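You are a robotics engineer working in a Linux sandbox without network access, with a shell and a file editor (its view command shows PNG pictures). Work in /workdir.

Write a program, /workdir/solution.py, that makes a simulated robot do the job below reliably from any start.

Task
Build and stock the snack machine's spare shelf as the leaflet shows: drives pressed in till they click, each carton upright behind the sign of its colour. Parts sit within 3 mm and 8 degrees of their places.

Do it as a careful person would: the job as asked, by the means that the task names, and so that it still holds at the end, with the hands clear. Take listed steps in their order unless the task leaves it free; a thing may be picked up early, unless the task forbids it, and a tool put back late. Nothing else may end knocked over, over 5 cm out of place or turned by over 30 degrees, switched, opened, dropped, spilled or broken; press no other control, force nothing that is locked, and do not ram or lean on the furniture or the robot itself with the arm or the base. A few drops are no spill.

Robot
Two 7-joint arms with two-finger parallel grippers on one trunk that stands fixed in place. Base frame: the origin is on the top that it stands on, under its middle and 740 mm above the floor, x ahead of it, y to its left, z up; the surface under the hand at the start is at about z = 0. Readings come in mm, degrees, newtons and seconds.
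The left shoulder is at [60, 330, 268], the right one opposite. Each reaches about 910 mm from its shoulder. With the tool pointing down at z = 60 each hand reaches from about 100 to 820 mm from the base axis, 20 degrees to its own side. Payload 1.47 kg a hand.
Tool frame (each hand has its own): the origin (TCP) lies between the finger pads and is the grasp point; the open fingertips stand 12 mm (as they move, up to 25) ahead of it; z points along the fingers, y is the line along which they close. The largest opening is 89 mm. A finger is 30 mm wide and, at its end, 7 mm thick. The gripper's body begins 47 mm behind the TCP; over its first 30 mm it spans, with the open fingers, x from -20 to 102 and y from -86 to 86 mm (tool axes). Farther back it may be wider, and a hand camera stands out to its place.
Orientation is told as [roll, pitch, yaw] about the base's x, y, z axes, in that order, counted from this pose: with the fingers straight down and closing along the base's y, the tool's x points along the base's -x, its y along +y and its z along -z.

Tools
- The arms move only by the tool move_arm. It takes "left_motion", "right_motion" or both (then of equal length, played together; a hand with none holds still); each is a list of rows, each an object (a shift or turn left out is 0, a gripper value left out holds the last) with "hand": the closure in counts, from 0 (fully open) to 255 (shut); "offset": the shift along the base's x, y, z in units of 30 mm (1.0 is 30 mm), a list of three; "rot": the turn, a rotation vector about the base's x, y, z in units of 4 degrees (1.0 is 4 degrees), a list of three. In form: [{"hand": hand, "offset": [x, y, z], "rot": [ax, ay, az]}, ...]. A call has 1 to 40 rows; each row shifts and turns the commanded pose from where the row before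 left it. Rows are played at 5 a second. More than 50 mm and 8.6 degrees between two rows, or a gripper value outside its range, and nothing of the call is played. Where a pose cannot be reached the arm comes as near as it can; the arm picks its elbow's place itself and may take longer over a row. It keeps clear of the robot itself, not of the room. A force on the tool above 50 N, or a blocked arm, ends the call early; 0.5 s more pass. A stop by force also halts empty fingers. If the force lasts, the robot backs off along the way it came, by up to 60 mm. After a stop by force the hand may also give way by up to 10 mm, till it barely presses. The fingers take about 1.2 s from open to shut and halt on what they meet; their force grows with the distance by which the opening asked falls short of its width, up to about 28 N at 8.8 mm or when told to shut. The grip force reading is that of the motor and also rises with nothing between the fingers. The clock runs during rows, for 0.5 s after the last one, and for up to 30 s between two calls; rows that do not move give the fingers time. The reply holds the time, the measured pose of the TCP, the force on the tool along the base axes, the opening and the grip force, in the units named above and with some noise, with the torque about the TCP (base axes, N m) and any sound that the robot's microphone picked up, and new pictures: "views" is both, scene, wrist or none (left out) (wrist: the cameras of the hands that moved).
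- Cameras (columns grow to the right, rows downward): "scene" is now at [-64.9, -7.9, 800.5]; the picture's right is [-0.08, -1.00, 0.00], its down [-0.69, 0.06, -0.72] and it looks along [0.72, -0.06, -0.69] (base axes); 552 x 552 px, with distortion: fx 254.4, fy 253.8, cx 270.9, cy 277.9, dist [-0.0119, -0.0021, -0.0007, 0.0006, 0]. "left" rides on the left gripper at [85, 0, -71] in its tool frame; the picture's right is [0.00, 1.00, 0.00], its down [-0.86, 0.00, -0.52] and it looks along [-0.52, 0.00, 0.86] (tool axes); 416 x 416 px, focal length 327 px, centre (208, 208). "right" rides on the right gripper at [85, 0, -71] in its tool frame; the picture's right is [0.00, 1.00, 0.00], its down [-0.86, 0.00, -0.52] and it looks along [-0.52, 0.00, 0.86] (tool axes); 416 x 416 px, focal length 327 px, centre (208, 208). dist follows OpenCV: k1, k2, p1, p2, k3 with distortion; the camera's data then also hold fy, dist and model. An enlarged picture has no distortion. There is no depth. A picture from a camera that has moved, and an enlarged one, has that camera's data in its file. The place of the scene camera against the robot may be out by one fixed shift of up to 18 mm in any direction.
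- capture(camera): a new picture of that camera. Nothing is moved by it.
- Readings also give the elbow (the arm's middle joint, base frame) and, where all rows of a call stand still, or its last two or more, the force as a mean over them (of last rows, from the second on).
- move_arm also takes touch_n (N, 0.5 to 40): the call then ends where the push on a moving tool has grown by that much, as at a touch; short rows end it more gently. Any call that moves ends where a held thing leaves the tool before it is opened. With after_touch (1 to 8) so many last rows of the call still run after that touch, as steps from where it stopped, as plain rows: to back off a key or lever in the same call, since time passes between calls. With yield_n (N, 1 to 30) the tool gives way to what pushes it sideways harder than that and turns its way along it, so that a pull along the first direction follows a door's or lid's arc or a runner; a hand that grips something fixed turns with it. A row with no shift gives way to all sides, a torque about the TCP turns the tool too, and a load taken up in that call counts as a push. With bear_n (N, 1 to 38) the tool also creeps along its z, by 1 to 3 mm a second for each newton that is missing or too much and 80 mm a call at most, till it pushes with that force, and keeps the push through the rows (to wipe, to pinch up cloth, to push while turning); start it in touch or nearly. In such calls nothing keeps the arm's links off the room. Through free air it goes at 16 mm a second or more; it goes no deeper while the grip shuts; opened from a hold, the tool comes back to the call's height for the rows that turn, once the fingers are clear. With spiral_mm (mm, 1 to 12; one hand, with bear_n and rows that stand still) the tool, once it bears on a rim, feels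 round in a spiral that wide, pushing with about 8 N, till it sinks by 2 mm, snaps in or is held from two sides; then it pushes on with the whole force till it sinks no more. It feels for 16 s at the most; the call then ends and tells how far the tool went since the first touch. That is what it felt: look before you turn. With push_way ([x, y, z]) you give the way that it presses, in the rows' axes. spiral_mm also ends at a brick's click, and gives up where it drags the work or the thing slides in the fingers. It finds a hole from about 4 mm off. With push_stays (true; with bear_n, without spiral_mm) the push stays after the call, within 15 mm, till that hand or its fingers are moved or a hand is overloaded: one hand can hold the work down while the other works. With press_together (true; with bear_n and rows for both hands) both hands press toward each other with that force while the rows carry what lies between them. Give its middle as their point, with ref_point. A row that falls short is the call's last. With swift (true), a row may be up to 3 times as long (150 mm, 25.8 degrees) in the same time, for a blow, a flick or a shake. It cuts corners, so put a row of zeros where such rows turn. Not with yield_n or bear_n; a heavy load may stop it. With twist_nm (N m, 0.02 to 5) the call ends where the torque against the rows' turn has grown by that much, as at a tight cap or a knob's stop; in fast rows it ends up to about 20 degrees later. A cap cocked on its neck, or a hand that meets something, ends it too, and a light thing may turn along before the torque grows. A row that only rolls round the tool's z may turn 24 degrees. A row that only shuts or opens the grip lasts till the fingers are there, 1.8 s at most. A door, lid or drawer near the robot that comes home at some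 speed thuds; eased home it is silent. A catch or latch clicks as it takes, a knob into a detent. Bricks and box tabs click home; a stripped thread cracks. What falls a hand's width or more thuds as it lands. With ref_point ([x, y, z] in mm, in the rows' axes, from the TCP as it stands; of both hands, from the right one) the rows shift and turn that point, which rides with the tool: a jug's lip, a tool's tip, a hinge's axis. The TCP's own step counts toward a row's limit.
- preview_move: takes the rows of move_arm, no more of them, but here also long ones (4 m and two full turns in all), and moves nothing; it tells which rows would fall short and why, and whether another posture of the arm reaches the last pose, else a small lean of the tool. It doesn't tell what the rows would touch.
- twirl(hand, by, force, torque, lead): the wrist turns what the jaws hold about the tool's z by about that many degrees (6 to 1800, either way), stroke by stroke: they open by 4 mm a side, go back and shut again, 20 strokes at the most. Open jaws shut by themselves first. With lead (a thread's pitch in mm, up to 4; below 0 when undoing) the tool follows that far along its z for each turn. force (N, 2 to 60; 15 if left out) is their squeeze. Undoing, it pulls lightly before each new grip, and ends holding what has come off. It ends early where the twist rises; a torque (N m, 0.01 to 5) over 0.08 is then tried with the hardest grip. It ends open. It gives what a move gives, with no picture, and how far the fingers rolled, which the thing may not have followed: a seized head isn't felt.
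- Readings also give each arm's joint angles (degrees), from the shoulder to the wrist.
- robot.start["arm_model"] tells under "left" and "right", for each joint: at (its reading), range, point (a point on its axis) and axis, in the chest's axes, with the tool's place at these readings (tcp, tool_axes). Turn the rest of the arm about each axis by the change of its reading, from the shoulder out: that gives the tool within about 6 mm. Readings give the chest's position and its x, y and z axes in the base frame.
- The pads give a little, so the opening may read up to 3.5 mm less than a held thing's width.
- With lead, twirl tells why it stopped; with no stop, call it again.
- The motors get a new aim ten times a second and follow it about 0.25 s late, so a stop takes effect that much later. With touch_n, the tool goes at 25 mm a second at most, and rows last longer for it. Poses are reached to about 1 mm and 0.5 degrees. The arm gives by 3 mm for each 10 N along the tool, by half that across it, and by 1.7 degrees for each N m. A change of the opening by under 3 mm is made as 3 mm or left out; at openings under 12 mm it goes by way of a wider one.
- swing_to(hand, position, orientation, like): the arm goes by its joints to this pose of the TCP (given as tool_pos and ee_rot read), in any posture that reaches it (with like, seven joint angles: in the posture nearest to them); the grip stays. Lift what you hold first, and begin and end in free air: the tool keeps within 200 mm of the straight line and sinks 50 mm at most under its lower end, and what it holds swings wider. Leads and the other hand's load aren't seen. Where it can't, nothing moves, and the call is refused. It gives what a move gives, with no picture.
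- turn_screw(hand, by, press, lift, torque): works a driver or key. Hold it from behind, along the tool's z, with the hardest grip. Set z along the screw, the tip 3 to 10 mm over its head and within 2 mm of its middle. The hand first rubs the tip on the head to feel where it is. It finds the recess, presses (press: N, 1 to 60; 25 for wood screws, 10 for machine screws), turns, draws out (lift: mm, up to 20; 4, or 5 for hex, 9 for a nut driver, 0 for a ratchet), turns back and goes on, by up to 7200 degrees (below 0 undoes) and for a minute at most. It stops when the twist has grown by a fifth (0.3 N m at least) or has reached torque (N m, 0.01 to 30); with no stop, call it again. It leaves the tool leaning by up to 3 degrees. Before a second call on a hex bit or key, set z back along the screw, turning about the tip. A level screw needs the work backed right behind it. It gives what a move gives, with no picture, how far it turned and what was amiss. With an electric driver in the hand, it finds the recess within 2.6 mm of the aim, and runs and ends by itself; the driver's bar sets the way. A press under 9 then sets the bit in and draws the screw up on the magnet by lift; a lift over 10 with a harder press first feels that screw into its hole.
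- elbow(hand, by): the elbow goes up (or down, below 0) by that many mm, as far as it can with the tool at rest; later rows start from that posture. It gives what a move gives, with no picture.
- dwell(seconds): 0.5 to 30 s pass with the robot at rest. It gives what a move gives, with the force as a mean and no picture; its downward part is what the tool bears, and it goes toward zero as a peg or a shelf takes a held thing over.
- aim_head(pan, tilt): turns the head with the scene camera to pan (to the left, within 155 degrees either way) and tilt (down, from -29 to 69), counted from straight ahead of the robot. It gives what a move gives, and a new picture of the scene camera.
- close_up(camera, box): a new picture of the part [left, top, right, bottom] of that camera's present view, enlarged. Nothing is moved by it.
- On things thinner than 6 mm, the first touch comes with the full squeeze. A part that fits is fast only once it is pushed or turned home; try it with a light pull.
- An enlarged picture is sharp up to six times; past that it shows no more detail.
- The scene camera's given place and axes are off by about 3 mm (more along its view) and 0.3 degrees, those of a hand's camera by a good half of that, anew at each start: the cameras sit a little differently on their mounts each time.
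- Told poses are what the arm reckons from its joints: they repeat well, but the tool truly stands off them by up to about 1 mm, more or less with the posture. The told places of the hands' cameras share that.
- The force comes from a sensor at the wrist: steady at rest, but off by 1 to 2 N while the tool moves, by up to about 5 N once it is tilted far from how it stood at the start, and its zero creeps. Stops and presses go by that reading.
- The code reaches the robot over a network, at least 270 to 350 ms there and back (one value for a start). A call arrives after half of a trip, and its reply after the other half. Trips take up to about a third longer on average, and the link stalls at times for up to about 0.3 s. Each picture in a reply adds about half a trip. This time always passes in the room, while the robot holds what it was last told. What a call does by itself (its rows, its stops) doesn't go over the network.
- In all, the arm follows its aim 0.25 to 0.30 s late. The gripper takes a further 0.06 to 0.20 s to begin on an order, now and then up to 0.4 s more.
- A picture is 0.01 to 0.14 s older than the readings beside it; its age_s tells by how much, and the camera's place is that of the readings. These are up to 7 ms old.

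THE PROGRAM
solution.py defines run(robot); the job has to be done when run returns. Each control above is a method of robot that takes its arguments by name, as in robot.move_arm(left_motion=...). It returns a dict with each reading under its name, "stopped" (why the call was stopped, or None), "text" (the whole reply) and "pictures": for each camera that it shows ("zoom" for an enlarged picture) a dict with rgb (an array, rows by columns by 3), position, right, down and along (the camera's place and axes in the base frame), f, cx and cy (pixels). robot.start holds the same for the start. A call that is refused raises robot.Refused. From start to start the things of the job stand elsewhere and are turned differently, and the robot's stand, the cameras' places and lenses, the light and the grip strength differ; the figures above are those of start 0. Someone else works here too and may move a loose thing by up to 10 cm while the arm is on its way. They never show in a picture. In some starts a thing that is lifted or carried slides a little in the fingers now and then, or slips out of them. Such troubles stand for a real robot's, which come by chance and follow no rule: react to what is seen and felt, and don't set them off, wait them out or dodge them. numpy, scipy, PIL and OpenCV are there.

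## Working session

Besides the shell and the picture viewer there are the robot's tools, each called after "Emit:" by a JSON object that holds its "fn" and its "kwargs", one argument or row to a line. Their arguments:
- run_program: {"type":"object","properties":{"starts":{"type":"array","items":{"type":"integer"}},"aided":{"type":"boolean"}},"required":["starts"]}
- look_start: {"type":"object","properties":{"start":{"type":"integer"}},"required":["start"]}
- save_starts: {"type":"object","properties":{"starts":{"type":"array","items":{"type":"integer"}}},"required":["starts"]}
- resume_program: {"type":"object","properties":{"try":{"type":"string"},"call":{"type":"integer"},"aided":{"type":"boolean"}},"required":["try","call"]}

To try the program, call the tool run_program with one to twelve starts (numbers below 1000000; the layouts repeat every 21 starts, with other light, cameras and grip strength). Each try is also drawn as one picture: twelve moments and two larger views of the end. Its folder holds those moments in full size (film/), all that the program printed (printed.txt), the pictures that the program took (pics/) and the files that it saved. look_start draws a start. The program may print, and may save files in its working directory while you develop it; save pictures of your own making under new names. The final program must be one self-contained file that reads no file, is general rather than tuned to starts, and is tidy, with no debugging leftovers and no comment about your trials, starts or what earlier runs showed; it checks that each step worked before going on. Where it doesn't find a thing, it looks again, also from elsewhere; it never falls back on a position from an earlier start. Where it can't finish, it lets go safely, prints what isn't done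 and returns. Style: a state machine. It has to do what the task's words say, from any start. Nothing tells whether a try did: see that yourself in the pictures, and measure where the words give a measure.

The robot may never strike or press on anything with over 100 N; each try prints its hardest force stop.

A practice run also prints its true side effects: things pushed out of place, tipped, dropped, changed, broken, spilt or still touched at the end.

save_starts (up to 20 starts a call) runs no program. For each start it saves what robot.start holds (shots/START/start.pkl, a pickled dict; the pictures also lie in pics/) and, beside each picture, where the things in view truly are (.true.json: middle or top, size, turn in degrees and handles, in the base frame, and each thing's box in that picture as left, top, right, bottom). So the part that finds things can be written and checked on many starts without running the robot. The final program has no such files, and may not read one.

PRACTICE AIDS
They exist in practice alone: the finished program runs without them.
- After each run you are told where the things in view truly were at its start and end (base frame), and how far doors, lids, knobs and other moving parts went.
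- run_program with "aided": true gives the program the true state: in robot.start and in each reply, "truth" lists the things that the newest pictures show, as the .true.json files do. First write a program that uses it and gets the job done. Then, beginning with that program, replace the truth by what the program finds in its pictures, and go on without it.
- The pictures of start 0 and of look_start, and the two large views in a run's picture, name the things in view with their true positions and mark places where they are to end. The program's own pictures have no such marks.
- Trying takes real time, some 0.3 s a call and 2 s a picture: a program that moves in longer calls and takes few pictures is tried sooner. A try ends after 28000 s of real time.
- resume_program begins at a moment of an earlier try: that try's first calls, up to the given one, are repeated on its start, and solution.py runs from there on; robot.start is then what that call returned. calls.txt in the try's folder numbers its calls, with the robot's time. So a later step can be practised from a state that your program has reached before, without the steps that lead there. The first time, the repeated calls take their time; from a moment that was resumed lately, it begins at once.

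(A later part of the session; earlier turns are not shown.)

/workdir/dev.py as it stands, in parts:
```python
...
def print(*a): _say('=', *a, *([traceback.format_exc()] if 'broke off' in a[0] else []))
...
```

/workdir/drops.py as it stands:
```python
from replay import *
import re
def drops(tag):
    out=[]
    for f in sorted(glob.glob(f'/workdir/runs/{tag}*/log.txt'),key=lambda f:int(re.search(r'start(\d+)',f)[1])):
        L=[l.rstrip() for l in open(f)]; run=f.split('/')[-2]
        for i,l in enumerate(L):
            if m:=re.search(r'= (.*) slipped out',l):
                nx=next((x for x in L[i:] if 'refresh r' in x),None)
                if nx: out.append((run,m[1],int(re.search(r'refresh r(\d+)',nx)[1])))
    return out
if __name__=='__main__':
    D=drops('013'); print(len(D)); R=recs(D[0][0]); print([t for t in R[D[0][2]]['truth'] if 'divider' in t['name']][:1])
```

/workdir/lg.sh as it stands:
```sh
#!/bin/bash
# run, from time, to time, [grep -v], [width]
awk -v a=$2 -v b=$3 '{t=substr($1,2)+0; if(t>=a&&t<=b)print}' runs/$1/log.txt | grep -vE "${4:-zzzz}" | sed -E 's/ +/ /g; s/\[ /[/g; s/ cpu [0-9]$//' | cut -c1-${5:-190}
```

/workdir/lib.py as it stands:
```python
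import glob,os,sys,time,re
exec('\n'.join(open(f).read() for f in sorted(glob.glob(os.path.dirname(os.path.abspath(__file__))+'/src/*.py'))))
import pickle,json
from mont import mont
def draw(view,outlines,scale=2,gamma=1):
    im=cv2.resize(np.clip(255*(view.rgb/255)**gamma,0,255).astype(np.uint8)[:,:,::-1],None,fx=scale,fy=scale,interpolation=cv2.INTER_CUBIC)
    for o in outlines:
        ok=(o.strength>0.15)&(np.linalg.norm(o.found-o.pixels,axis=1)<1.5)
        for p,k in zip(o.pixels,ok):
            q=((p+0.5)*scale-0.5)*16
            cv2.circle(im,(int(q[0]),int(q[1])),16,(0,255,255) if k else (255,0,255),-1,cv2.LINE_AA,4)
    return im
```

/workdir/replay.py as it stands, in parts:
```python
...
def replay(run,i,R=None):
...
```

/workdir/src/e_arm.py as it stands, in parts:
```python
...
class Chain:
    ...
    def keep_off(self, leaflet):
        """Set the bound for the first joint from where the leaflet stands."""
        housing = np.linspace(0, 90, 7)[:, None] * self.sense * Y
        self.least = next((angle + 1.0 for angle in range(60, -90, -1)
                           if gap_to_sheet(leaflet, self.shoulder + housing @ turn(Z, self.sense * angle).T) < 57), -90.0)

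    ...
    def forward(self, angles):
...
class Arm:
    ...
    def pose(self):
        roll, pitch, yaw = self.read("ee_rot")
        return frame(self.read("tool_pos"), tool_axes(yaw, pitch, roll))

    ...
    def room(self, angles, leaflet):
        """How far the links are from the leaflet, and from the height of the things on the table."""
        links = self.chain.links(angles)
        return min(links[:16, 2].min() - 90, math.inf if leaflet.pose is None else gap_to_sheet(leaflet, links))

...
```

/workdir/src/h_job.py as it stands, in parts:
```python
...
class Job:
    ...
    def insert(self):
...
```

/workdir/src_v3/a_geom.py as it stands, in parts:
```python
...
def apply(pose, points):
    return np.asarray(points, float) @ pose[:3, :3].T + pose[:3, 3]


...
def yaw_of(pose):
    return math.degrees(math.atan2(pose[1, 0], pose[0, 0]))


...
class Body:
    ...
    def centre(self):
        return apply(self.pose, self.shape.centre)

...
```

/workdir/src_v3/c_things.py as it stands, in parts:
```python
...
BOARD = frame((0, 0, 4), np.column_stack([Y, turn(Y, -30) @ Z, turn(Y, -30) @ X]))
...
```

Emit:
{"fn": "run_program", "kwargs": {
  "starts": [67,65,66,72,78,63,64,71],
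  "aided": true
}}

```text
start 67: the program ran to its end; ended at 1596 s after 732 calls; force stops 0; side effects: none; picture: runs/023_start67/film.png
truly, at the start (base frame, mm): snack shelf deck middle [487.0, -59.0, 10.0], turned 20.0 degrees; lane divider middle [420.0, -465.0, 32.0], turned 90.0 degrees; lane divider middle [420.0, -405.0, 32.0], turned 90.0 degrees; lane divider middle [420.0, -345.0, 32.0], turned 90.0 degrees; lane divider middle [420.0, -285.0, 32.0], turned 90.0 degrees; front guard middle [540.0, -375.0, 25.0], turned 90.0 degrees; blue lane sign middle [600.0, -290.0, 22.0], turned 90.0 degrees; red lane sign middle [600.0, -460.0, 22.0], turned 90.0 degrees; green lane sign middle [600.0, -375.0, 22.0], turned 90.0 degrees; orange snack pusher middle [504.0, 150.0, 39.0], turned 90.0 degrees; blue snack carton middle [395.0, 320.0, 56.0], turned 90.0 degrees; orange snack pusher middle [504.0, 235.0, 39.0], turned 90.0 degrees; red snack carton middle [395.0, 150.0, 56.0], turned 90.0 degrees; orange snack pusher middle [475.0, 356.0, 39.0], turned -160.0 degrees; green snack carton middle [395.0, 235.0, 56.0], turned 90.0 degrees; lane drive middle [599.0, 167.0, 23.0], turned -9.0 degrees
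truly, at the end (base frame, mm): snack shelf deck middle [487.0, -59.0, 10.0], turned 20.0 degrees; lane divider middle [443.0, -62.0, 31.0], turned -160.0 degrees; lane divider middle [522.0, -32.0, 31.0], turned 20.0 degrees; lane divider middle [602.0, -2.0, 31.0], turned 20.0 degrees; lane divider middle [363.0, -91.0, 31.0], turned 20.0 degrees; front guard middle [508.0, -118.0, 24.0], turned -160.0 degrees; blue lane sign middle [437.0, -171.0, 21.0], turned -160.0 degrees; red lane sign middle [518.0, -142.0, 21.0], turned -160.0 degrees; green lane sign middle [596.0, -113.0, 21.0], turned 19.0 degrees; orange snack pusher middle [407.0, -91.0, 38.0], turned 19.0 degrees; blue snack carton middle [419.0, -126.0, 55.0], turned -160.0 degrees; orange snack pusher middle [567.0, -32.0, 38.0], turned 20.0 degrees; red snack carton middle [500.0, -96.0, 55.0], turned -160.0 degrees; orange snack pusher middle [488.0, -61.0, 38.0], turned 24.0 degrees; green snack carton middle [580.0, -67.0, 55.0], turned 21.0 degrees; lane drive middle [465.0, 1.0, 27.0], turned 20.0 degrees
[1589 #731] = the shelf is built and stocked {'GRASP': 27, 'LOST': 6, 'SEARCH': 9} [-1.6 68.1] [ 71.7 104.7] 26

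start 65: the program ran to its end; ended at 1887 s after 810 calls; force stops 0; side effects: none; picture: runs/023_start65/film.png
truly, at the start (base frame, mm): snack shelf deck middle [495.0, -88.0, 10.0], turned 179.0 degrees; lane divider middle [420.0, -465.0, 32.0], turned 90.0 degrees; lane divider middle [420.0, -405.0, 32.0], turned 90.0 degrees; lane divider middle [420.0, -345.0, 32.0], turned 90.0 degrees; lane divider middle [420.0, -285.0, 32.0], turned 90.0 degrees; front guard middle [540.0, -375.0, 25.0], turned 90.0 degrees; blue lane sign middle [600.0, -290.0, 22.0], turned 90.0 degrees; red lane sign middle [600.0, -460.0, 22.0], turned 90.0 degrees; green lane sign middle [600.0, -375.0, 22.0], turned 90.0 degrees; orange snack pusher middle [606.0, 53.0, 31.0], turned -16.0 degrees; blue snack carton middle [395.0, 320.0, 56.0], turned 90.0 degrees; orange snack pusher middle [479.0, 245.0, 39.0], turned 84.0 degrees; red snack carton middle [411.0, 135.0, 56.0], turned 45.0 degrees; orange snack pusher middle [686.0, 329.0, 20.0], turned 89.0 degrees; green snack carton middle [399.0, 228.0, 56.0], turned -22.0 degrees; lane drive middle [590.0, 150.0, 28.0], turned 90.0 degrees
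truly, at the end (base frame, mm): snack shelf deck middle [495.0, -88.0, 10.0], turned 179.0 degrees; lane divider middle [537.0, -102.0, 31.0], turned 179.0 degrees; lane divider middle [367.0, -99.0, 31.0], turned 179.0 degrees; lane divider middle [452.0, -100.0, 31.0], turned 179.0 degrees; lane divider middle [622.0, -103.0, 31.0], turned -1.0 degrees; front guard middle [496.0, -25.0, 24.0], turned -1.0 degrees; blue lane sign middle [580.0, -1.0, 21.0], turned 179.0 degrees; red lane sign middle [617.0, -189.0, 2.0], turned 27.0 degrees; green lane sign middle [411.0, 1.0, 21.0], turned 180.0 degrees; orange snack pusher middle [410.0, -85.0, 38.0], turned 179.0 degrees; blue snack carton middle [579.0, -50.0, 55.0], turned 0.0 degrees; orange snack pusher middle [495.0, -85.0, 38.0], turned 179.0 degrees; red snack carton middle [497.0, -49.0, 55.0], turned 180.0 degrees; orange snack pusher middle [580.0, -87.0, 38.0], turned 179.0 degrees; green snack carton middle [410.0, -47.0, 55.0], turned -1.0 degrees; lane drive middle [579.0, -153.0, 27.0], turned 179.0 degrees
[1877 #809] = not done: red sign is not in its place {'GRASP': 25, 'LOST': 5, 'SEARCH': 14, 'NUDGE': 7} [ 61.7 122.1] [ 0.5 68.7] 47

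start 66: the program ran to its end; ended at 1717 s after 762 calls; force stops 0; side effects: none; picture: runs/023_start66/film.png
truly, at the start (base frame, mm): snack shelf deck middle [487.0, -51.0, 10.0], turned -171.0 degrees; lane divider middle [420.0, -465.0, 32.0], turned 90.0 degrees; lane divider middle [420.0, -405.0, 32.0], turned 90.0 degrees; lane divider middle [420.0, -345.0, 32.0], turned 90.0 degrees; lane divider middle [420.0, -285.0, 32.0], turned 90.0 degrees; front guard middle [540.0, -375.0, 25.0], turned 90.0 degrees; blue lane sign middle [600.0, -290.0, 22.0], turned 90.0 degrees; red lane sign middle [600.0, -460.0, 22.0], turned 90.0 degrees; green lane sign middle [600.0, -375.0, 22.0], turned 90.0 degrees; orange snack pusher middle [666.0, 176.0, 34.0], turned -11.0 degrees; blue snack carton middle [395.0, 320.0, 56.0], turned 90.0 degrees; orange snack pusher middle [505.0, 235.0, 39.0], turned 90.0 degrees; red snack carton middle [395.0, 150.0, 56.0], turned 90.0 degrees; orange snack pusher middle [522.0, 335.0, 39.0], turned 93.0 degrees; green snack carton middle [397.0, 219.0, 56.0], turned -178.0 degrees; lane drive middle [590.0, 150.0, 28.0], turned 90.0 degrees
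truly, at the end (base frame, mm): snack shelf deck middle [487.0, -51.0, 10.0], turned -171.0 degrees; lane divider middle [447.0, -71.0, 31.0], turned -171.0 degrees; lane divider middle [615.0, -43.0, 31.0], turned 10.0 degrees; lane divider middle [522.0, 153.0, 10.0], turned -96.0 degrees; lane divider middle [363.0, -85.0, 31.0], turned -170.0 degrees; front guard middle [476.0, 11.0, 24.0], turned 10.0 degrees; blue lane sign middle [556.0, 49.0, 21.0], turned 9.0 degrees; red lane sign middle [472.0, 36.0, 21.0], turned 10.0 degrees; green lane sign middle [388.0, 22.0, 21.0], turned -170.0 degrees; orange snack pusher middle [571.0, -35.0, 38.0], turned -171.0 degrees; blue snack carton middle [566.0, 2.0, 55.0], turned 10.0 degrees; orange snack pusher middle [487.0, -49.0, 38.0], turned -170.0 degrees; red snack carton middle [479.0, -13.0, 55.0], turned -170.0 degrees; orange snack pusher middle [402.0, -63.0, 38.0], turned -170.0 degrees; green snack carton middle [396.0, -26.0, 55.0], turned 9.0 degrees; lane drive middle [581.0, -101.0, 27.0], turned -171.0 degrees
[1708 #761] = not done: divider is not in its place {'GRASP': 30, 'LOST': 7, 'SEARCH': 13, 'PUT_BACK': 1} [ 1.5 73.8] [ 68.9 102.7] 24

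start 72: the program ran to its end; ended at 2423 s after 962 calls; force stops 0; side effects: none; picture: runs/023_start72/film.png
truly, at the start (base frame, mm): snack shelf deck middle [489.0, -113.0, 10.0], turned -2.0 degrees; lane divider middle [420.0, -465.0, 32.0], turned 90.0 degrees; lane divider middle [420.0, -405.0, 32.0], turned 90.0 degrees; lane divider middle [420.0, -345.0, 32.0], turned 90.0 degrees; lane divider middle [420.0, -285.0, 32.0], turned 90.0 degrees; front guard middle [540.0, -375.0, 25.0], turned 90.0 degrees; blue lane sign middle [600.0, -290.0, 22.0], turned 90.0 degrees; red lane sign middle [600.0, -460.0, 22.0], turned 90.0 degrees; green lane sign middle [600.0, -375.0, 22.0], turned 90.0 degrees; orange snack pusher middle [509.0, 96.0, 39.0], turned -141.0 degrees; blue snack carton middle [395.0, 320.0, 56.0], turned 90.0 degrees; orange snack pusher middle [505.0, 235.0, 39.0], turned 90.0 degrees; red snack carton middle [395.0, 150.0, 56.0], turned 90.0 degrees; orange snack pusher middle [448.0, 323.0, 39.0], turned -83.0 degrees; green snack carton middle [395.0, 235.0, 56.0], turned 90.0 degrees; lane drive middle [604.0, 141.0, 23.0], turned -19.0 degrees
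truly, at the end (base frame, mm): snack shelf deck middle [489.0, -113.0, 10.0], turned -2.0 degrees; lane divider middle [447.0, -98.0, 31.0], turned 178.0 degrees; lane divider middle [532.0, -101.0, 31.0], turned 178.0 degrees; lane divider middle [361.0, -95.0, 31.0], turned 178.0 degrees; lane divider middle [617.0, -106.0, 31.0], turned 178.0 degrees; front guard middle [487.0, -176.0, 24.0], turned -2.0 degrees; blue lane sign middle [400.0, -198.0, 21.0], turned -3.0 degrees; red lane sign middle [485.0, -201.0, 21.0], turned -2.0 degrees; green lane sign middle [571.0, -205.0, 21.0], turned 178.0 degrees; orange snack pusher middle [488.0, -115.0, 38.0], turned -2.0 degrees; blue snack carton middle [408.0, -61.0, 60.0], turned 6.0 degrees; orange snack pusher middle [403.0, -113.0, 38.0], turned -3.0 degrees; red snack carton middle [489.0, -153.0, 55.0], turned 178.0 degrees; orange snack pusher middle [573.0, -120.0, 38.0], turned -3.0 degrees; green snack carton middle [573.0, -156.0, 55.0], turned 178.0 degrees; lane drive middle [406.0, -46.0, 27.0], turned -2.0 degrees
[2416 #959] = not done: drive is not in its place; blue carton is not in its place {'GRASP': 23, 'LOST': 5, 'SEARCH': 10} [ 39.9 106. ] [-0.3 93.2] 46

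start 78: the program ran to its end; ended at 2184 s after 861 calls; force stops 0; side effects: none; picture: runs/023_start78/film.png
truly, at the start (base frame, mm): snack shelf deck middle [501.0, 171.0, 10.0], turned 4.0 degrees; lane divider middle [420.0, -265.0, 32.0], turned 90.0 degrees; lane divider middle [420.0, -205.0, 32.0], turned 90.0 degrees; lane divider middle [420.0, -145.0, 32.0], turned 90.0 degrees; lane divider middle [420.0, -85.0, 32.0], turned 90.0 degrees; front guard middle [540.0, -175.0, 25.0], turned 90.0 degrees; blue lane sign middle [600.0, -90.0, 22.0], turned 90.0 degrees; red lane sign middle [600.0, -260.0, 22.0], turned 90.0 degrees; green lane sign middle [600.0, -175.0, 22.0], turned 90.0 degrees; orange snack pusher middle [519.0, 355.0, 39.0], turned -76.0 degrees; blue snack carton middle [377.0, 524.0, 56.0], turned 87.0 degrees; orange snack pusher middle [502.0, 489.0, 39.0], turned 42.0 degrees; red snack carton middle [395.0, 350.0, 56.0], turned 90.0 degrees; orange snack pusher middle [509.0, 593.0, 35.0], turned -39.0 degrees; green snack carton middle [388.0, 442.0, 56.0], turned 10.0 degrees; lane drive middle [590.0, 350.0, 28.0], turned 90.0 degrees
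truly, at the end (base frame, mm): snack shelf deck middle [501.0, 171.0, 10.0], turned 4.0 degrees; lane divider middle [543.0, 187.0, 31.0], turned 4.0 degrees; lane divider middle [459.0, 181.0, 31.0], turned 4.0 degrees; lane divider middle [627.0, 194.0, 31.0], turned -175.0 degrees; lane divider middle [373.0, 173.0, 31.0], turned -176.0 degrees; front guard middle [506.0, 108.0, 24.0], turned -175.0 degrees; blue lane sign middle [423.0, 77.0, 21.0], turned -176.0 degrees; red lane sign middle [508.0, 83.0, 21.0], turned -176.0 degrees; green lane sign middle [592.0, 90.0, 21.0], turned 5.0 degrees; orange snack pusher middle [501.0, 169.0, 38.0], turned 4.0 degrees; blue snack carton middle [423.0, 216.0, 61.0], turned -175.0 degrees; orange snack pusher middle [417.0, 161.0, 38.0], turned 3.0 degrees; red snack carton middle [502.0, 130.0, 55.0], turned 4.0 degrees; orange snack pusher middle [586.0, 175.0, 38.0], turned 4.0 degrees; green snack carton middle [588.0, 137.0, 55.0], turned -175.0 degrees; lane drive middle [581.0, 241.0, 27.0], turned -176.0 degrees
[2178 #860] = not done: drive is not in its place; blue carton is not in its place {'GRASP': 21, 'LOST': 4, 'PUT_BACK': 1, 'SEARCH': 12} [-1.6 60.8] [ 75.  114.5] 35 ['hardest press of base, trunk or arm so far: 75 N']

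start 63: the program ran to its end; ended at 2438 s after 1062 calls; force stops 0; side effects: none; picture: runs/023_start63/film.png
truly, at the start (base frame, mm): snack shelf deck middle [459.0, -68.0, 10.0], turned -103.0 degrees; lane divider middle [420.0, -465.0, 32.0], turned 90.0 degrees; lane divider middle [420.0, -405.0, 32.0], turned 90.0 degrees; lane divider middle [420.0, -345.0, 32.0], turned 90.0 degrees; lane divider middle [420.0, -285.0, 32.0], turned 90.0 degrees; front guard middle [540.0, -375.0, 25.0], turned 90.0 degrees; blue lane sign middle [600.0, -290.0, 22.0], turned 90.0 degrees; red lane sign middle [600.0, -460.0, 22.0], turned 90.0 degrees; green lane sign middle [600.0, -375.0, 22.0], turned 90.0 degrees; orange snack pusher middle [658.0, 204.0, 36.0], turned 26.0 degrees; blue snack carton middle [395.0, 320.0, 56.0], turned 90.0 degrees; orange snack pusher middle [467.0, 249.0, 39.0], turned 143.0 degrees; red snack carton middle [395.0, 150.0, 56.0], turned 90.0 degrees; orange snack pusher middle [466.0, 368.0, 39.0], turned -83.0 degrees; green snack carton middle [395.0, 235.0, 56.0], turned 90.0 degrees; lane drive middle [609.0, 138.0, 23.0], turned -154.0 degrees
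truly, at the end (base frame, mm): snack shelf deck middle [459.0, -68.0, 10.0], turned -103.0 degrees; lane divider middle [444.0, -192.0, 31.0], turned 78.0 degrees; lane divider middle [443.0, -198.0, 31.0], turned 77.0 degrees; lane divider middle [500.0, 53.0, 31.0], turned -103.0 degrees; lane divider middle [463.0, -112.0, 31.0], turned -103.0 degrees; front guard middle [398.0, -54.0, 24.0], turned -103.0 degrees; blue lane sign middle [391.0, 34.0, 21.0], turned -103.0 degrees; red lane sign middle [373.0, -49.0, 21.0], turned 77.0 degrees; green lane sign middle [355.0, -131.0, 21.0], turned -103.0 degrees; orange snack pusher middle [476.0, 15.0, 38.0], turned -103.0 degrees; blue snack carton middle [438.0, 25.0, 55.0], turned -103.0 degrees; orange snack pusher middle [438.0, -150.0, 38.0], turned -106.0 degrees; red snack carton middle [420.0, -59.0, 55.0], turned -103.0 degrees; orange snack pusher middle [457.0, -67.0, 38.0], turned -105.0 degrees; green snack carton middle [401.0, -140.0, 55.0], turned 77.0 degrees; lane drive middle [502.0, -165.0, 27.0], turned 77.0 degrees
[2429 #1061] = not done: divider is not in its place {'GRASP': 28, 'LOST': 7, 'SEARCH': 14, 'PUT_BACK': 2} [ 2.7 90.1] [ -4.2 102.7] 39

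start 64: the program ran to its end; ended at 2696 s after 1091 calls; force stops 0; side effects: none; picture: runs/023_start64/film.png
truly, at the start (base frame, mm): snack shelf deck middle [502.0, 7.0, 10.0], turned 9.0 degrees; lane divider middle [420.0, -365.0, 32.0], turned 90.0 degrees; lane divider middle [420.0, -305.0, 32.0], turned 90.0 degrees; lane divider middle [420.0, -245.0, 32.0], turned 90.0 degrees; lane divider middle [420.0, -185.0, 32.0], turned 90.0 degrees; front guard middle [540.0, -275.0, 25.0], turned 90.0 degrees; blue lane sign middle [600.0, -190.0, 22.0], turned 90.0 degrees; red lane sign middle [600.0, -360.0, 22.0], turned 90.0 degrees; green lane sign middle [600.0, -275.0, 22.0], turned 90.0 degrees; orange snack pusher middle [460.0, 248.0, 39.0], turned -115.0 degrees; blue snack carton middle [395.0, 420.0, 56.0], turned 90.0 degrees; orange snack pusher middle [504.0, 335.0, 39.0], turned 90.0 degrees; red snack carton middle [395.0, 250.0, 56.0], turned 90.0 degrees; orange snack pusher middle [506.0, 421.0, 39.0], turned -53.0 degrees; green snack carton middle [395.0, 335.0, 56.0], turned 90.0 degrees; lane drive middle [590.0, 250.0, 28.0], turned 90.0 degrees
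truly, at the end (base frame, mm): snack shelf deck middle [502.0, 7.0, 10.0], turned 9.0 degrees; lane divider middle [626.0, 39.0, 31.0], turned -171.0 degrees; lane divider middle [456.0, 13.0, 31.0], turned 9.0 degrees; lane divider middle [545.0, 27.0, 31.0], turned -171.0 degrees; lane divider middle [374.0, 0.0, 31.0], turned 9.0 degrees; front guard middle [512.0, -55.0, 24.0], turned 9.0 degrees; blue lane sign middle [432.0, -93.0, 21.0], turned 9.0 degrees; red lane sign middle [516.0, -80.0, 21.0], turned 9.0 degrees; green lane sign middle [600.0, -68.0, 21.0], turned -171.0 degrees; orange snack pusher middle [419.0, -9.0, 38.0], turned 9.0 degrees; blue snack carton middle [395.0, 420.0, 56.0], turned 90.0 degrees; orange snack pusher middle [502.0, 4.0, 38.0], turned 8.0 degrees; red snack carton middle [493.0, 70.0, 61.0], turned 25.0 degrees; orange snack pusher middle [587.0, 17.0, 38.0], turned 8.0 degrees; green snack carton middle [395.0, 335.0, 56.0], turned 90.0 degrees; lane drive middle [409.0, 57.0, 27.0], turned -171.0 degrees
[2696 #1091] = DEV TIME LIMIT {'GRASP': 23, 'LOST': 6, 'SEARCH': 17} [-3.  81.2] [ 29.4 109.6] 80 ['hardest press of base, trunk or arm so far: 59 N']

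start 71: the program ran to its end; ended at 1604 s after 720 calls; force stops 0; side effects: none; picture: runs/023_start71/film.png
truly, at the start (base frame, mm): snack shelf deck middle [483.0, -34.0, 10.0], turned -3.0 degrees; lane divider middle [420.0, -415.0, 32.0], turned 90.0 degrees; lane divider middle [420.0, -355.0, 32.0], turned 90.0 degrees; lane divider middle [420.0, -295.0, 32.0], turned 90.0 degrees; lane divider middle [420.0, -235.0, 32.0], turned 90.0 degrees; front guard middle [540.0, -325.0, 25.0], turned 90.0 degrees; blue lane sign middle [600.0, -240.0, 22.0], turned 90.0 degrees; red lane sign middle [600.0, -410.0, 22.0], turned 90.0 degrees; green lane sign middle [600.0, -325.0, 22.0], turned 90.0 degrees; orange snack pusher middle [457.0, 177.0, 39.0], turned 32.0 degrees; blue snack carton middle [395.0, 370.0, 56.0], turned 90.0 degrees; orange snack pusher middle [505.0, 285.0, 39.0], turned 90.0 degrees; red snack carton middle [395.0, 200.0, 56.0], turned 90.0 degrees; orange snack pusher middle [462.0, 412.0, 39.0], turned -120.0 degrees; green snack carton middle [395.0, 285.0, 56.0], turned 90.0 degrees; lane drive middle [575.0, 217.0, 23.0], turned -169.0 degrees
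truly, at the end (base frame, mm): snack shelf deck middle [483.0, -34.0, 10.0], turned -3.0 degrees; lane divider middle [526.0, -22.0, 31.0], turned 178.0 degrees; lane divider middle [356.0, -16.0, 31.0], turned 177.0 degrees; lane divider middle [611.0, -26.0, 31.0], turned 178.0 degrees; lane divider middle [441.0, -18.0, 31.0], turned 177.0 degrees; front guard middle [481.0, -97.0, 24.0], turned 177.0 degrees; blue lane sign middle [394.0, -118.0, 21.0], turned 177.0 degrees; red lane sign middle [479.0, -122.0, 21.0], turned -3.0 degrees; green lane sign middle [565.0, -125.0, 21.0], turned -2.0 degrees; orange snack pusher middle [483.0, -36.0, 38.0], turned -2.0 degrees; blue snack carton middle [395.0, -69.0, 55.0], turned -3.0 degrees; orange snack pusher middle [397.0, -33.0, 38.0], turned -2.0 degrees; red snack carton middle [480.0, -73.0, 55.0], turned -2.0 degrees; orange snack pusher middle [568.0, -40.0, 38.0], turned -3.0 degrees; green snack carton middle [565.0, -78.0, 55.0], turned -3.0 degrees; lane drive middle [401.0, 34.0, 27.0], turned -2.0 degrees
[1595 #718] = the shelf is built and stocked {'GRASP': 27, 'LOST': 6, 'PUT_BACK': 1, 'SEARCH': 8} [ 43.7 106.7] [-2.2 92.8] 29
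```

```bash
cd /workdir && python ev.py 023 900; grep -h PRESSED runs/023*/log.txt
```

```text
start63 ..| drive/stage | drive/stage .| pusher inj alignlost350 TRAYMOVED367 S ...| divider inj S | divider/relay ok .| divider inj S | divider noconf894 | divider noconf898 | divider noconf901 | divider noconf914 S | divider noconf1005 | divider noconf1008 | divider noconf1020 | divider noconf1033 | divider noconf1043 | divider noconf1046 | divider noconf1054 | divider nograsp1074 S | divider noconf1158 S | divider noconf1242 | divider noconf1246 | divider noconf1256 | divider noconf1265 | divider noconf1268 | divider noconf1272 | divider noconf1276 | divider noconf1280 S | divider noconf1368 S | divider noconf1460 | divider noconf1460 .| redsign inj S | redsign/relay NEAR1581 ok | eensign inj S | eensign/relay ok | luesign inj S sits?1827 sits?1842 | luesign/relay ok .| ncarton inj S | ncarton/stage | ncarton miss*5 back2147 S | ncarton miss*5 back2263 S | ncarton miss*3 ok .
start64 | drive inj alignlost122 S presshome .| drive/stage ARMPRESS241 ARMPRESS246 STOP246 miss STOP252 miss ARMPRESS262 STOP262 miss .| pusher NEAR337 NEAR344 NEAR350 ok | pusher SLIP391 S ..| divider SLIP530 S | divider/relay ok | divider inj S | divider/relay ok .....| eensign inj S | eensign miss ok | dcarton inj S | dcarton/stage nograsp1325 S | dcarton/stage nograsp1455 S | dcarton/stage noconf1585 S | dcarton/stage noconf1713 S | dcarton/stage noconf1751 | dcarton/stage nograsp1770 S | dcarton/stage noconf1899 S | dcarton/stage noconf2038 S | dcarton/stage noconf2173 S | dcarton/stage noconf2309 S | dcarton/stage noconf2444 S | dcarton/stage noconf2584 S CRASH
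start65 ....| pusher miss*2 ok | pusher/stage | pusher/stage .....| guard inj insertlost775 S .| eensign inj S NUDGE949 S | eensign/relay ok | redsign inj S NUDGE1156 S | luesign inj S NUDGE1265 S noplan S | luesign/relay ok NUDGE1427 S noplan S NUDGE1486 S NUDGE1526 S | redsign/stage noconf1566 NUDGE1583 S noplan .| dcarton inj S | dcarton/stage | dcarton/stage ..
start66 ..| drive miss*5 ok .| pusher SLIP345 S ..| divider inj S | divider/relay short543 STOP545 short545 short549 hand_overlost549 back549 short554 S | divider/relay ok | divider short690 ok .| divider inj S | divider/relay SLIP860 short864 nograsp864 S | divider/stage | divider/relay SLIP972 short976 nograsp976 short979 S | divider/relay SLIP1017 short1020 nograsp1020 short1024 short1026 short1031 short1032 S | divider/relay nograsp1068 S | divider/relay SLIP1110 short1113 nograsp1113 short1119 S | divider/relay nograsp1162 S | divider/relay noconf1183 ..| luesign inj S | luesign SLIP1361 S | luesign/relay noconf1391 | luesign/relay ok .| ncarton miss ok | dcarton SLIP1591 S ..
start67 | drive inj S | drive nograsp158 S .| drive/stage .| drive/stage inj S | drive/stage ....| divider inj S | divider/relay ok | divider short765 ok ..| guard inj S | guard noconf969 .| luesign inj S | luesign/relay ok | redsign noconf1150 TRAYMOVED1165 S .| eensign inj S | eensign/stage | eensign/relay noconf1327 S | eensign/relay ok ..| dcarton ok sits?1571
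start71 .| drive/stage .| drive/stage SLIP247 back247 S | drive/stage ...| pusher inj S ...| divider inj S | divider/relay nograsp730 S | divider/relay nograsp781 S | divider/relay ok .| guard inj S .| luesign inj S | luesign/relay miss ok | redsign inj S | redsign/relay NEAR1288 NEAR1290 ok ...| ecarton ok sits?1548 sits?1566 sits?1576 sits?1586
start72 .| drive/stage | drive inj alignlost220 S presshome | drive/stage | drive/stage .| pusher inj S ....| divider inj S | divider/relay ok ..| guard inj TRAYMOVED982 S .....| ecarton noconf1312 | ecarton inj S sits?1492 sits?1500 sits?1500 S noplan short1707 S | drive/stage noconf1854 short1867 S noplan short2028 S noplan | ncarton ok noplan S sits?2390 sits?2407
start78 ..| drive/stage ARMPRESS225 STOP225 STOP226 back226 STOP234 STOP235 S | drive/stage .| pusher noconf381 | pusher noconf390 .| pusher noconf437 | pusher inj S .| pusher noconf523 .....| guard inj S | guard/relay ok ....| ecarton inj TRAYMOVED1204 S | ecarton/stage noconf1238 S | ecarton/stage noconf1310 S*2 | ecarton/stage noconf1528 S | ecarton/stage noconf1628 S | ncarton ok sits?1824 sits?1833 S noplan S noplan S noplan sits?2166
[241 #107]   ! PRESSED move_arm ar: 39 N [   9.5   52.3  -47.8   91.4   72.4   99.2 -149. ] [ -7.7 -19.9  -6.2 113.5  -1.9  86.  -43.7]
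[246 #111]   ! PRESSED move_arm ar: 58 N [   9.4   52.7  -47.2   91.9   72.9   98.3 -150. ] [ -7.7 -19.8  -6.2 113.5  -1.9  86.  -43.7]
[262 #125]   ! PRESSED move_arm ar: 59 N [   8.6   52.6  -46.4   91.    72.    98.2 -149.3] [ -7.7 -19.8  -6.2 113.5  -1.9  86.  -43.7]
[225 #94]   ! PRESSED swing_to ar: 75 N [ -12.5   56.7  -52.4   65.3   79.2  122.2 -137.8] [ -6.2 -19.6  -7.5 113.1  -2.3  86.6 -42.9]
```

```bash
cd /workdir && ./lg.sh 023_start64 205 285 "zzz" 230; echo; ./lg.sh 023_start78 195 240 "zzz" 260; cat sheet.py
```

```text
[207 #92] ! move_arm stopped in row 8 (left hand): the force on the tool changed by as much as was asked; the commanded pose now lies on the | snap
[207 #92] touch left at [408.3 57.5 44.7] short [-0.6 0.2 34.4] F [-0.1 0.2 -0.2] T [-0.09, -0.2, 0.03]
[207 #92] PRESS > RELEASE off seat [0.2 -0.4 -0.4] F [-0.1 0.2 -0.2]
[210 #94] RELEASE > CHECK
[211 #96] follow_deck r21 True 1.0 [502.4 7.1] 8.69
[211 #96] sits_right r22 drive True 0.9 off [0.9 0.2 0.3 0.8 -0.7 1.1] | err [0.4 -0.8 -0.9] tilt 0 yaw -171.0
[211 #96] = drive is in its place
[211 #96] CHECK > CHOOSE
[211 #96] CHOOSE > APPROACH drive [605.7 436.1 23. ] left to stage [590. 380. 8.] cost 7.5 w44 open 60/56 tilt 40/50 tcp [0. 18.7 32.7]
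[219 #99] confirm r23 drive True 0.99 [606.2 436.7 23. ] moved [0.4 0.5 -0.4 -0. -0. -0. ] | none near
[219 #99] APPROACH > GRASP
[230 #103] GRASP > CARRY_OVER width 44.1 F [-0.3 0. 0.4] grip 26.9
[241 #107] ! PRESSED move_arm ar: 39 N [9.5 52.3 -47.8 91.4 72.4 99.2 -149. ] [-7.7 -19.9 -6.2 113.5 -1.9 86. -43.7]
[241 #107] CARRY_OVER > ALIGN width 44.1 F [-1. 0.3 -0.7] grip 27.7
[242 #109] sight_load r24 0.97 n2 grip [-0.4 0.1 1. 0.1 0.2 -0.2] deck [502.4 7.1] 8.68 | none near
[242 #109] ALIGN > INSERT
[246 #111] ! PRESSED move_arm ar: 58 N [9.4 52.7 -47.2 91.9 72.9 98.3 -150. ] [-7.7 -19.8 -6.2 113.5 -1.9 86. -43.7]
[246 #111] ! move_arm stopped in row 5 (left hand): the arm was blocked (upper arm on something outside); the commanded pose is now the measur | None
[246 #111] SHORT left [0.4 -1.7 34.7 -0.1 -0.4 0.2] [9.4 52.7 -47.2 91.9 72.9 98.3 -150. ] [-1. 0.1 -0.2] ['the left upper arm leant on something, up to 61 N', 'hardest press of base, trunk or arm so far: 58 N', 'stops so far: 1',
[247 #112] INSERT > ALIGN off seat [-0.3 -0.5 29. ] F [-1.5 -0.1 -0.7]
[248 #114] sight_load r25 0.98 n2 grip [-0.4 0.1 1. 0.2 0.2 -0.3] deck [502.4 7.1] 8.68 | none near
[248 #114] ALIGN > INSERT
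[252 #116] ! move_arm stopped in row 5 (left hand): the arm was blocked (upper arm on something outside); the commanded pose is now the measur | None
[252 #116] SHORT left [0.5 -1.3 36.6 -0. -0. 0.1] [9.1 52.6 -46.9 91.3 72.2 98.4 -149.5] [-0.8 0.3 -0.9] ['the left upper arm leant on something, up to 54 N', 'hardest press of base, trunk or arm so far: 58 N', 'stops so far: 2', 
[253 #117] INSERT > ALIGN off seat [0.9 -0.6 30.7] F [-1. -0.1 -0.8]
[254 #119] sight_load r26 0.97 n2 grip [-0.4 0.1 0.9 0.2 0.3 -0.3] deck [502.4 7.1] 8.68 | none near
[259 #123] sight_load r27 0.94 n2 grip [-0.4 0. 0.9 0.1 0.3 -0.2] deck [502.4 7.1] 8.68 | none near
[259 #123] ALIGN > INSERT
[262 #125] ! PRESSED move_arm ar: 59 N [8.6 52.6 -46.4 91. 72. 98.2 -149.3] [-7.7 -19.8 -6.2 113.5 -1.9 86. -43.7]
[262 #125] ! move_arm stopped in row 4 (left hand): the arm was blocked (upper arm on something outside); the commanded pose is now the measur | None
[262 #125] SHORT left [0.6 -0.5 35.7 -0.1 0. -0.1] [8.6 52.6 -46.4 91. 72. 98.2 -149.3] [-1.1 -0.1 -0.6] ['the left upper arm leant on something, up to 59 N', 'hardest press of base, trunk or arm so far: 59 N', 'stops so far: 3', 
[264 #126] INSERT > ALIGN off seat [1.1 0.5 29.8] F [-0.9 -0.3 -0.5]
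[265 #128] sight_load r28 0.97 n2 grip [-0.4 0.1 1. 0.2 0.2 -0.3] deck [502.4 7.1] 8.68 | none near
[269 #132] sight_load r29 0.94 n2 grip [-0.4 0.1 1. 0.1 0.2 -0.2] deck [502.4 7.1] 8.68 | none near
[269 #132] ALIGN > INSERT
[275 #134] touch left at [589. 397.7 41.3] short [0.4 -1.3 13.6] F [-1.1 0.3 -0.7] T [-0.02, -0.11, 0.13]
[275 #134] INSERT > RELEASE off seat [-1.1 -1.5 -0.4] F [-1.1 0.3 -0.7]
[279 #136] RELEASE > CHECK
[280 #138] confirm r30 drive True 0.99 [588.1 379.8 27.5] moved [-1.9 -0.2 -0.1 0. 0. 0.4] | none near
[280 #138] CHECK > CHOOSE
[280 #138] CHOOSE > APPROACH drive [588.1 379.8 27.5] left to place [576.8 83.4 6.6] cost 0.9 w30 open 46/42 tilt 0/0 tcp [0. 0. 37.4]

[202 #86] confirm r24 drive True 0.99 [590.6 508. 23. ] moved [0.3 1.1 -0.7 -0. 0. 0.5] | none near
[202 #86] APPROACH > GRASP
[213 #90] GRASP > CARRY_OVER width 43.9 F [0.8 -0.3 -0.3] grip 27.0
[225 #94] ! PRESSED swing_to ar: 75 N [-12.5 56.7 -52.4 65.3 79.2 122.2 -137.8] [-6.2 -19.6 -7.5 113.1 -2.3 86.6 -42.9]
[225 #94] ! swing_to stopped (left hand): the arm was blocked (upper arm on something outside); the commanded pose is now the measured one | None
[226 #95] ! move_arm stopped in row 2 (left hand): the arm was blocked (upper arm on something outside); the commanded pose is now the measur | None
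[226 #95] SHORT left [7. 2.6 68. 2.5 -0.9 6.1] [-12.6 57.4 -51.8 65.8 78.9 121.3 -139.1] [-0.7 -0.3 -1.6] ['the left upper arm leant on something, up to 62 N', 'hardest press of base, trunk or arm so far: 75 N', 'stops so far: 2', 'stopped in row 2 (left hand)
[226 #95] CARRY_OVER > LOST width 43.9 F [-0.7 -0.3 -1.6] grip 27.1
[226 #95] LOST > PUT_BACK
[234 #96] ! move_arm stopped in row 32 (left hand): the arm was blocked (upper arm on something outside); the commanded pose is now the measu | None
[234 #96] SHORT left [1.5 -1.2 -0.6 4.2 0.7 -15. ] [50.6 57. -84.9 124. 95.4 63.9 84.3] [0.9 -0.1 -0.2] ['the left upper arm leant on something, up to 58 N', 'hardest press of base, trunk or arm so far: 75 N', 'stops so far: 3', 'stopped in row 32 (left hand):
[235 #97] ! move_arm stopped in row 6 (left hand): the arm was blocked (upper arm on something outside); the commanded pose is now the measur | None
[235 #97] SHORT left [1.5 -0.7 59.1 3.5 0.5 -12.6] [50.5 57.2 -83.7 124.4 96.9 62.6 85.9] [0.8 -0.2 -0.3] ['the left upper arm leant on something, up to 60 N', 'hardest press of base, trunk or arm so far: 75 N', 'stops so far: 4', 'stopped in row 6 (left hand)
[239 #99] PUT_BACK > CHOOSE
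[239 #99] CHOOSE > SEARCH
from drops import *
def culprit(c,name,r):
    kind=name.split()[-1]; col=name.split()[0] if ' ' in name else ''
    known=[p.centre for p in c.parts if p.pose is not None and p.kind.name==kind]
    ts=[t for t in r['truth'] if kind in t['name'] and col in t['name'] and all(np.linalg.norm(k-t['centre'])>8 for k in known)]
    return ts[-1] if ts else None
def crop(v,p,rad,size=200):
    m=v.project(np.array(p)); h=v.f*rad/v.local(np.array(p))[2]
    M=np.array([[2*h/size,0,m[0]-h],[0,2*h/size,m[1]-h]])
    return cv2.warpAffine(np.clip(255*(v.rgb/255)**.8,0,255).astype(np.uint8)[:,:,::-1],M,(size,size),flags=cv2.INTER_CUBIC|cv2.WARP_INVERSE_MAP)
def grid(ims,n):
    ims=ims+[np.zeros_like(ims[0])]*(-len(ims)%n)
    return np.vstack([np.hstack(ims[i:i+n]) for i in range(0,len(ims),n)])
if __name__=='__main__':
    ims=[]; cache={}
    for k,(run,name,i) in enumerate(drops('013')):
        if not re.search(sys.argv[1],name): continue
        R=cache.setdefault(run,None) or recs(run); cache[run]=R
        c,_,vs,r=replay(run,i,R); t=culprit(c,name,r)
        if not t or not vs: print(k,run,name,i,'no truth'); continue
        print(k,run[9:],name,'r%d'%i,t['centre'],'tilt',t['tilt'],t['foot_top_z'],end=' | ')
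        im=np.hstack([crop(v,t['centre'],max(t['size'])*.55+25,190) for v in (vs*2)[:2]]); cv2.putText(im,str(k),(3,16),0,.6,(0,255,255),2); ims.append(im)
    cv2.imwrite('/tmp/s.png',grid(ims,4))
def zoomed(c,p,v,t,size=250):
    im=draw(v,[Outline(v,p,c.scenery(),3).search(2.5)] if p.pose is not None else [],3,.8); m=v.project(np.array(t['centre']))*3; h=3*v.f*(p.shape.radius+15)/v.local(np.array(t['centre']))[2]
    return cv2.resize(cv2.getRectSubPix(im,(int(2*h),int(2*h)),tuple(map(float,m))),(size,size),interpolation=cv2.INTER_AREA)
```

```bash
cd /workdir && cat replay.py && cat > /tmp/a.py <<'E'
import sys; sys.path.insert(0,'/workdir')
from replay import *
np.set_printoptions(suppress=True,precision=1,linewidth=200)
for run,i,qs in (('023_start64',24,[[9.5,52.3,-47.8,91.4,72.4,99.2,-149.]]),('023_start78',24,[[-12.5,56.7,-52.4,65.3,79.2,122.2,-137.8],[50.6,57.,-84.9,124.,95.4,63.9,84.3]])):
    c,_,vs,r=replay(run,i); a=c.left
    print('leaflet',c.leaflet.pose[:3,3],yaw_of(c.leaflet.pose),apply(c.leaflet.pose@BOARD,[(-210,297,0),(210,297,0)]))
    a.chain.keep_off(c.leaflet); print(a.chain.least,a.chain.sense)
    for q in qs:
        t,p,l=a.chain.forward(np.array(q)); print(q,t[:3,3],a.room(np.array(q),c.leaflet)); print(np.hstack([p,l]))
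    print([(p.name,p.centre) for p in c.parts if p.pose is not None and p.centre[1]>200])
E
python /tmp/a.py
```

```text
from lib import *
np.set_printoptions(suppress=True,precision=1,linewidth=200)
_K=(1,1,1,57,57,57)
class _R: pass
def recs(run): return pickle.load(open(f'/workdir/runs/{run}/rec.pkl','rb'))
def replay(run,i,R=None):
    r=(R or recs(run))[i]
    files=sorted(glob.glob(f'/workdir/runs/{run}/pics/*.png'),key=lambda f:int(os.path.basename(f).split('_')[0]))[2:]
    rb=_R(); rb.start=pickle.load(open('/workdir/shots/1/start.pkl','rb')); c=Cell(rb)
    for b,(pose,place,*more) in zip([c.deck,c.leaflet,c.tray,c.rack]+c.parts,r['state']):
        b.pose=pose
        if isinstance(b,Part): b.place=place; b.last_seen=(more or [None])[0]
    vs=[]
    for serial,told,mount,gain,f,mid,extra in r['views']:
        cam=Camera(); cam.mount=mount; cam.gain=gain if run>'014' else np.ones(3,np.float32)*.85
        vs.append(View(dict(rgb=cv2.imread(files[serial])[:,:,::-1],f=f,cx=mid[0]+.5,cy=mid[1]+.5),cam,told,[Body(HAND if w=='hand' else limb_shape(-w) if w<0 else finger_shape(w),p) for w,p in extra],c.trays))
    return c,(None if r['part'] is None else c.parts[r['part']]),vs,r
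def show(c,bodies,vs,size=560,span=2.5):
    return [cv2.resize(draw(v,[Outline(v,b,c.scenery(),3).search(span) for b in bodies],2,.8),(size,size),interpolation=cv2.INTER_AREA) for v in vs]
leaflet [280.7  28.5   0. ] 4.913491824247388 [[ 150.7 -193.5  261.2]
 [ 114.7  225.   261.2]]
2.0 -1.0
[9.5, 52.3, -47.8, 91.4, 72.4, 99.2, -149.0] [590.7 398.5  69.9] 110.02709937229804
[[ 60.2 330.  268.    0.    0.   -1. ]
 [ 60.2 330.  268.    0.2   1.    0. ]
 [288.9 291.7 447.1  -0.8   0.1  -0.6]
 [316.6 326.5 419.3  -0.3   0.7   0.6]
 [552.1 545.7 278.6  -0.5  -0.7   0.5]
 [552.1 545.7 278.6  -0.9   0.3  -0.4]
 [591.  513.2 166.2   0.    0.8   0.6]]
[('drive', array([590.4, 380. ,  56.6])), ('pusher', array([459.7, 248. ,  39.1])), ('pusher', array([506.2, 421.5,  39.1])), ('pusher', array([504.1, 334.9,  39.1])), ('red carton', array([394.7, 250.1,  55.5])), ('green carton', array([394.3, 335. ,  55.5])), ('blue carton', array([394.5, 419.5,  55.5]))]
leaflet [310.4  75.6   0. ] 2.6445049727260184 [[ 171.7 -141.   261.2]
 [ 152.4  278.6  261.2]]
-22.0 -1.0
[-12.5, 56.7, -52.4, 65.3, 79.2, 122.2, -137.8] [597.4 531.1 197.4] 90.17021633357052
[[ 60.2 330.  268.    0.    0.   -1. ]
 [ 60.2 330.  268.   -0.2   1.    0. ]
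 [299.3 383.  428.8  -0.8  -0.2  -0.5]
 [307.5 427.4 402.1  -0.6   0.5   0.7]
 [525.1 701.8 377.2  -0.5  -0.8   0.2]
 [525.1 701.8 377.2  -0.8   0.3  -0.6]
 [582.7 656.4 278.1  -0.1   0.8   0.5]]
[50.6, 57.0, -84.9, 124.0, 95.4, 63.9, 84.3] [584.6 507.  116. ] 63.046843615590554
[[ 60.2 330.  268.    0.    0.   -1. ]
 [ 60.2 330.  268.    0.8   0.6   0. ]
 [216.2 140.1 427.5  -0.5   0.6  -0.5]
 [258.2 171.3 423.7  -0.3   0.5   0.8]
 [452.4 448.4 330.   -0.4  -0.9   0.4]
 [452.4 448.4 330.   -0.9   0.2  -0.5]
 [512.2 516.9 246.8  -0.5   0.1   0.9]]
[('drive', array([580.2, 241.2,  26.1])), ('drive', array([410.5, 228.1,  26.1])), ('drive', array([590.3, 506.9,  23. ])), ('pusher', array([501.4, 487.9,  40.5])), ('pusher', array([518.1, 354.1,  39.1])), ('pusher', array([508.8, 590.2,  32. ])), ('red carton', array([394.3, 349.5,  55.5])), ('green carton', array([388. , 441.1,  55.5])), ('blue carton', array([376.9, 522.4,  55.5]))]
```

```bash
cd /workdir && ls runs/023_start78/pics | sed -n 1,200p | grep png | tr '\n' ' ' | cut -c1-1500; grep -n "ARMP\|SEARCH >" runs/023_start78/log.txt | head -3; ls runs/023_start78/film | head -20; sed -n 92,104p runs/023_start78/calls.txt | cut -c1-150
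```

```text
000_left.png 000_right.png 000_scene.png 010_scene.png 011_zoom.png 012_zoom.png 013_zoom.png 016_right.png 018_right.png 021_right.png 028_left.png 030_left.png 033_left.png 036_left.png 043_right.png 045_right.png 050_left.png 053_left.png 056_left.png 057_zoom.png 065_left.png 066_zoom.png 069_left.png 071_zoom.png 078_left.png 079_zoom.png 082_left.png 083_zoom.png 090_left.png 091_zoom.png 095_left.png 096_zoom.png 103_left.png 104_zoom.png 108_left.png 109_zoom.png 130_zoom.png 131_zoom.png 133_left.png 136_left.png 139_left.png 141_left.png 142_zoom.png 154_left.png 155_zoom.png 158_left.png 159_zoom.png 165_left.png 166_zoom.png 173_left.png 174_zoom.png 181_left.png 182_zoom.png 185_left.png 186_zoom.png 193_left.png 194_zoom.png 198_left.png 199_zoom.png 201_left.png 203_zoom.png 205_left.png 206_zoom.png 213_left.png 214_zoom.png 217_left.png 218_zoom.png 223_left.png 224_zoom.png 227_left.png 228_zoom.png 230_left.png 231_zoom.png 242_zoom.png 243_zoom.png 245_left.png 247_left.png 249_left.png 252_left.png 253_zoom.png 259_left.png 260_zoom.png 263_left.png 264_zoom.png 270_left.png 271_zoom.png 273_left.png 274_zoom.png 276_left.png 277_zoom.png 285_left.png 286_zoom.png 289_left.png 290_zoom.png 295_left.png 296_zoom.png 301_right.png 302_zoom.png 309_right.png 310_zoom.png 
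79:[267 #111] SEARCH > CHOOSE  cpu 2
151:[480 #211] SEARCH > CHOOSE  cpu 2
269:[852 #384] SEARCH > CHOOSE  cpu 11
00_0s.png
01_48s.png
02_115s.png
03_199s.png
04_311s.png
05_483s.png
06_756s.png
07_940s.png
08_1170s.png
09_1452s.png
10_1809s.png
11_2184s.png
92 216.0 s move_arm
93 217.2 s move_arm
94 224.7 s swing_to
95 226.1 s move_arm
96 233.5 s move_arm
97 235.4 s move_arm
98 236.9 s move_arm
99 238.7 s move_arm
100 240.2 s move_arm
101 243.6 s swing_to
102 249.6 s move_arm
103 250.0 s close_up
104 250.6 s close_up
```

```bash
cd /workdir && python - <<'E'
import cv2,numpy as np
p='runs/023_start78/pics/'
ims=[cv2.resize(cv2.imread(p+f),(520,520)) for f in ('011_zoom.png','130_zoom.png','010_scene.png')]
cv2.imwrite('/tmp/s.png',np.hstack(ims))
E
```

```text
(no output)
```

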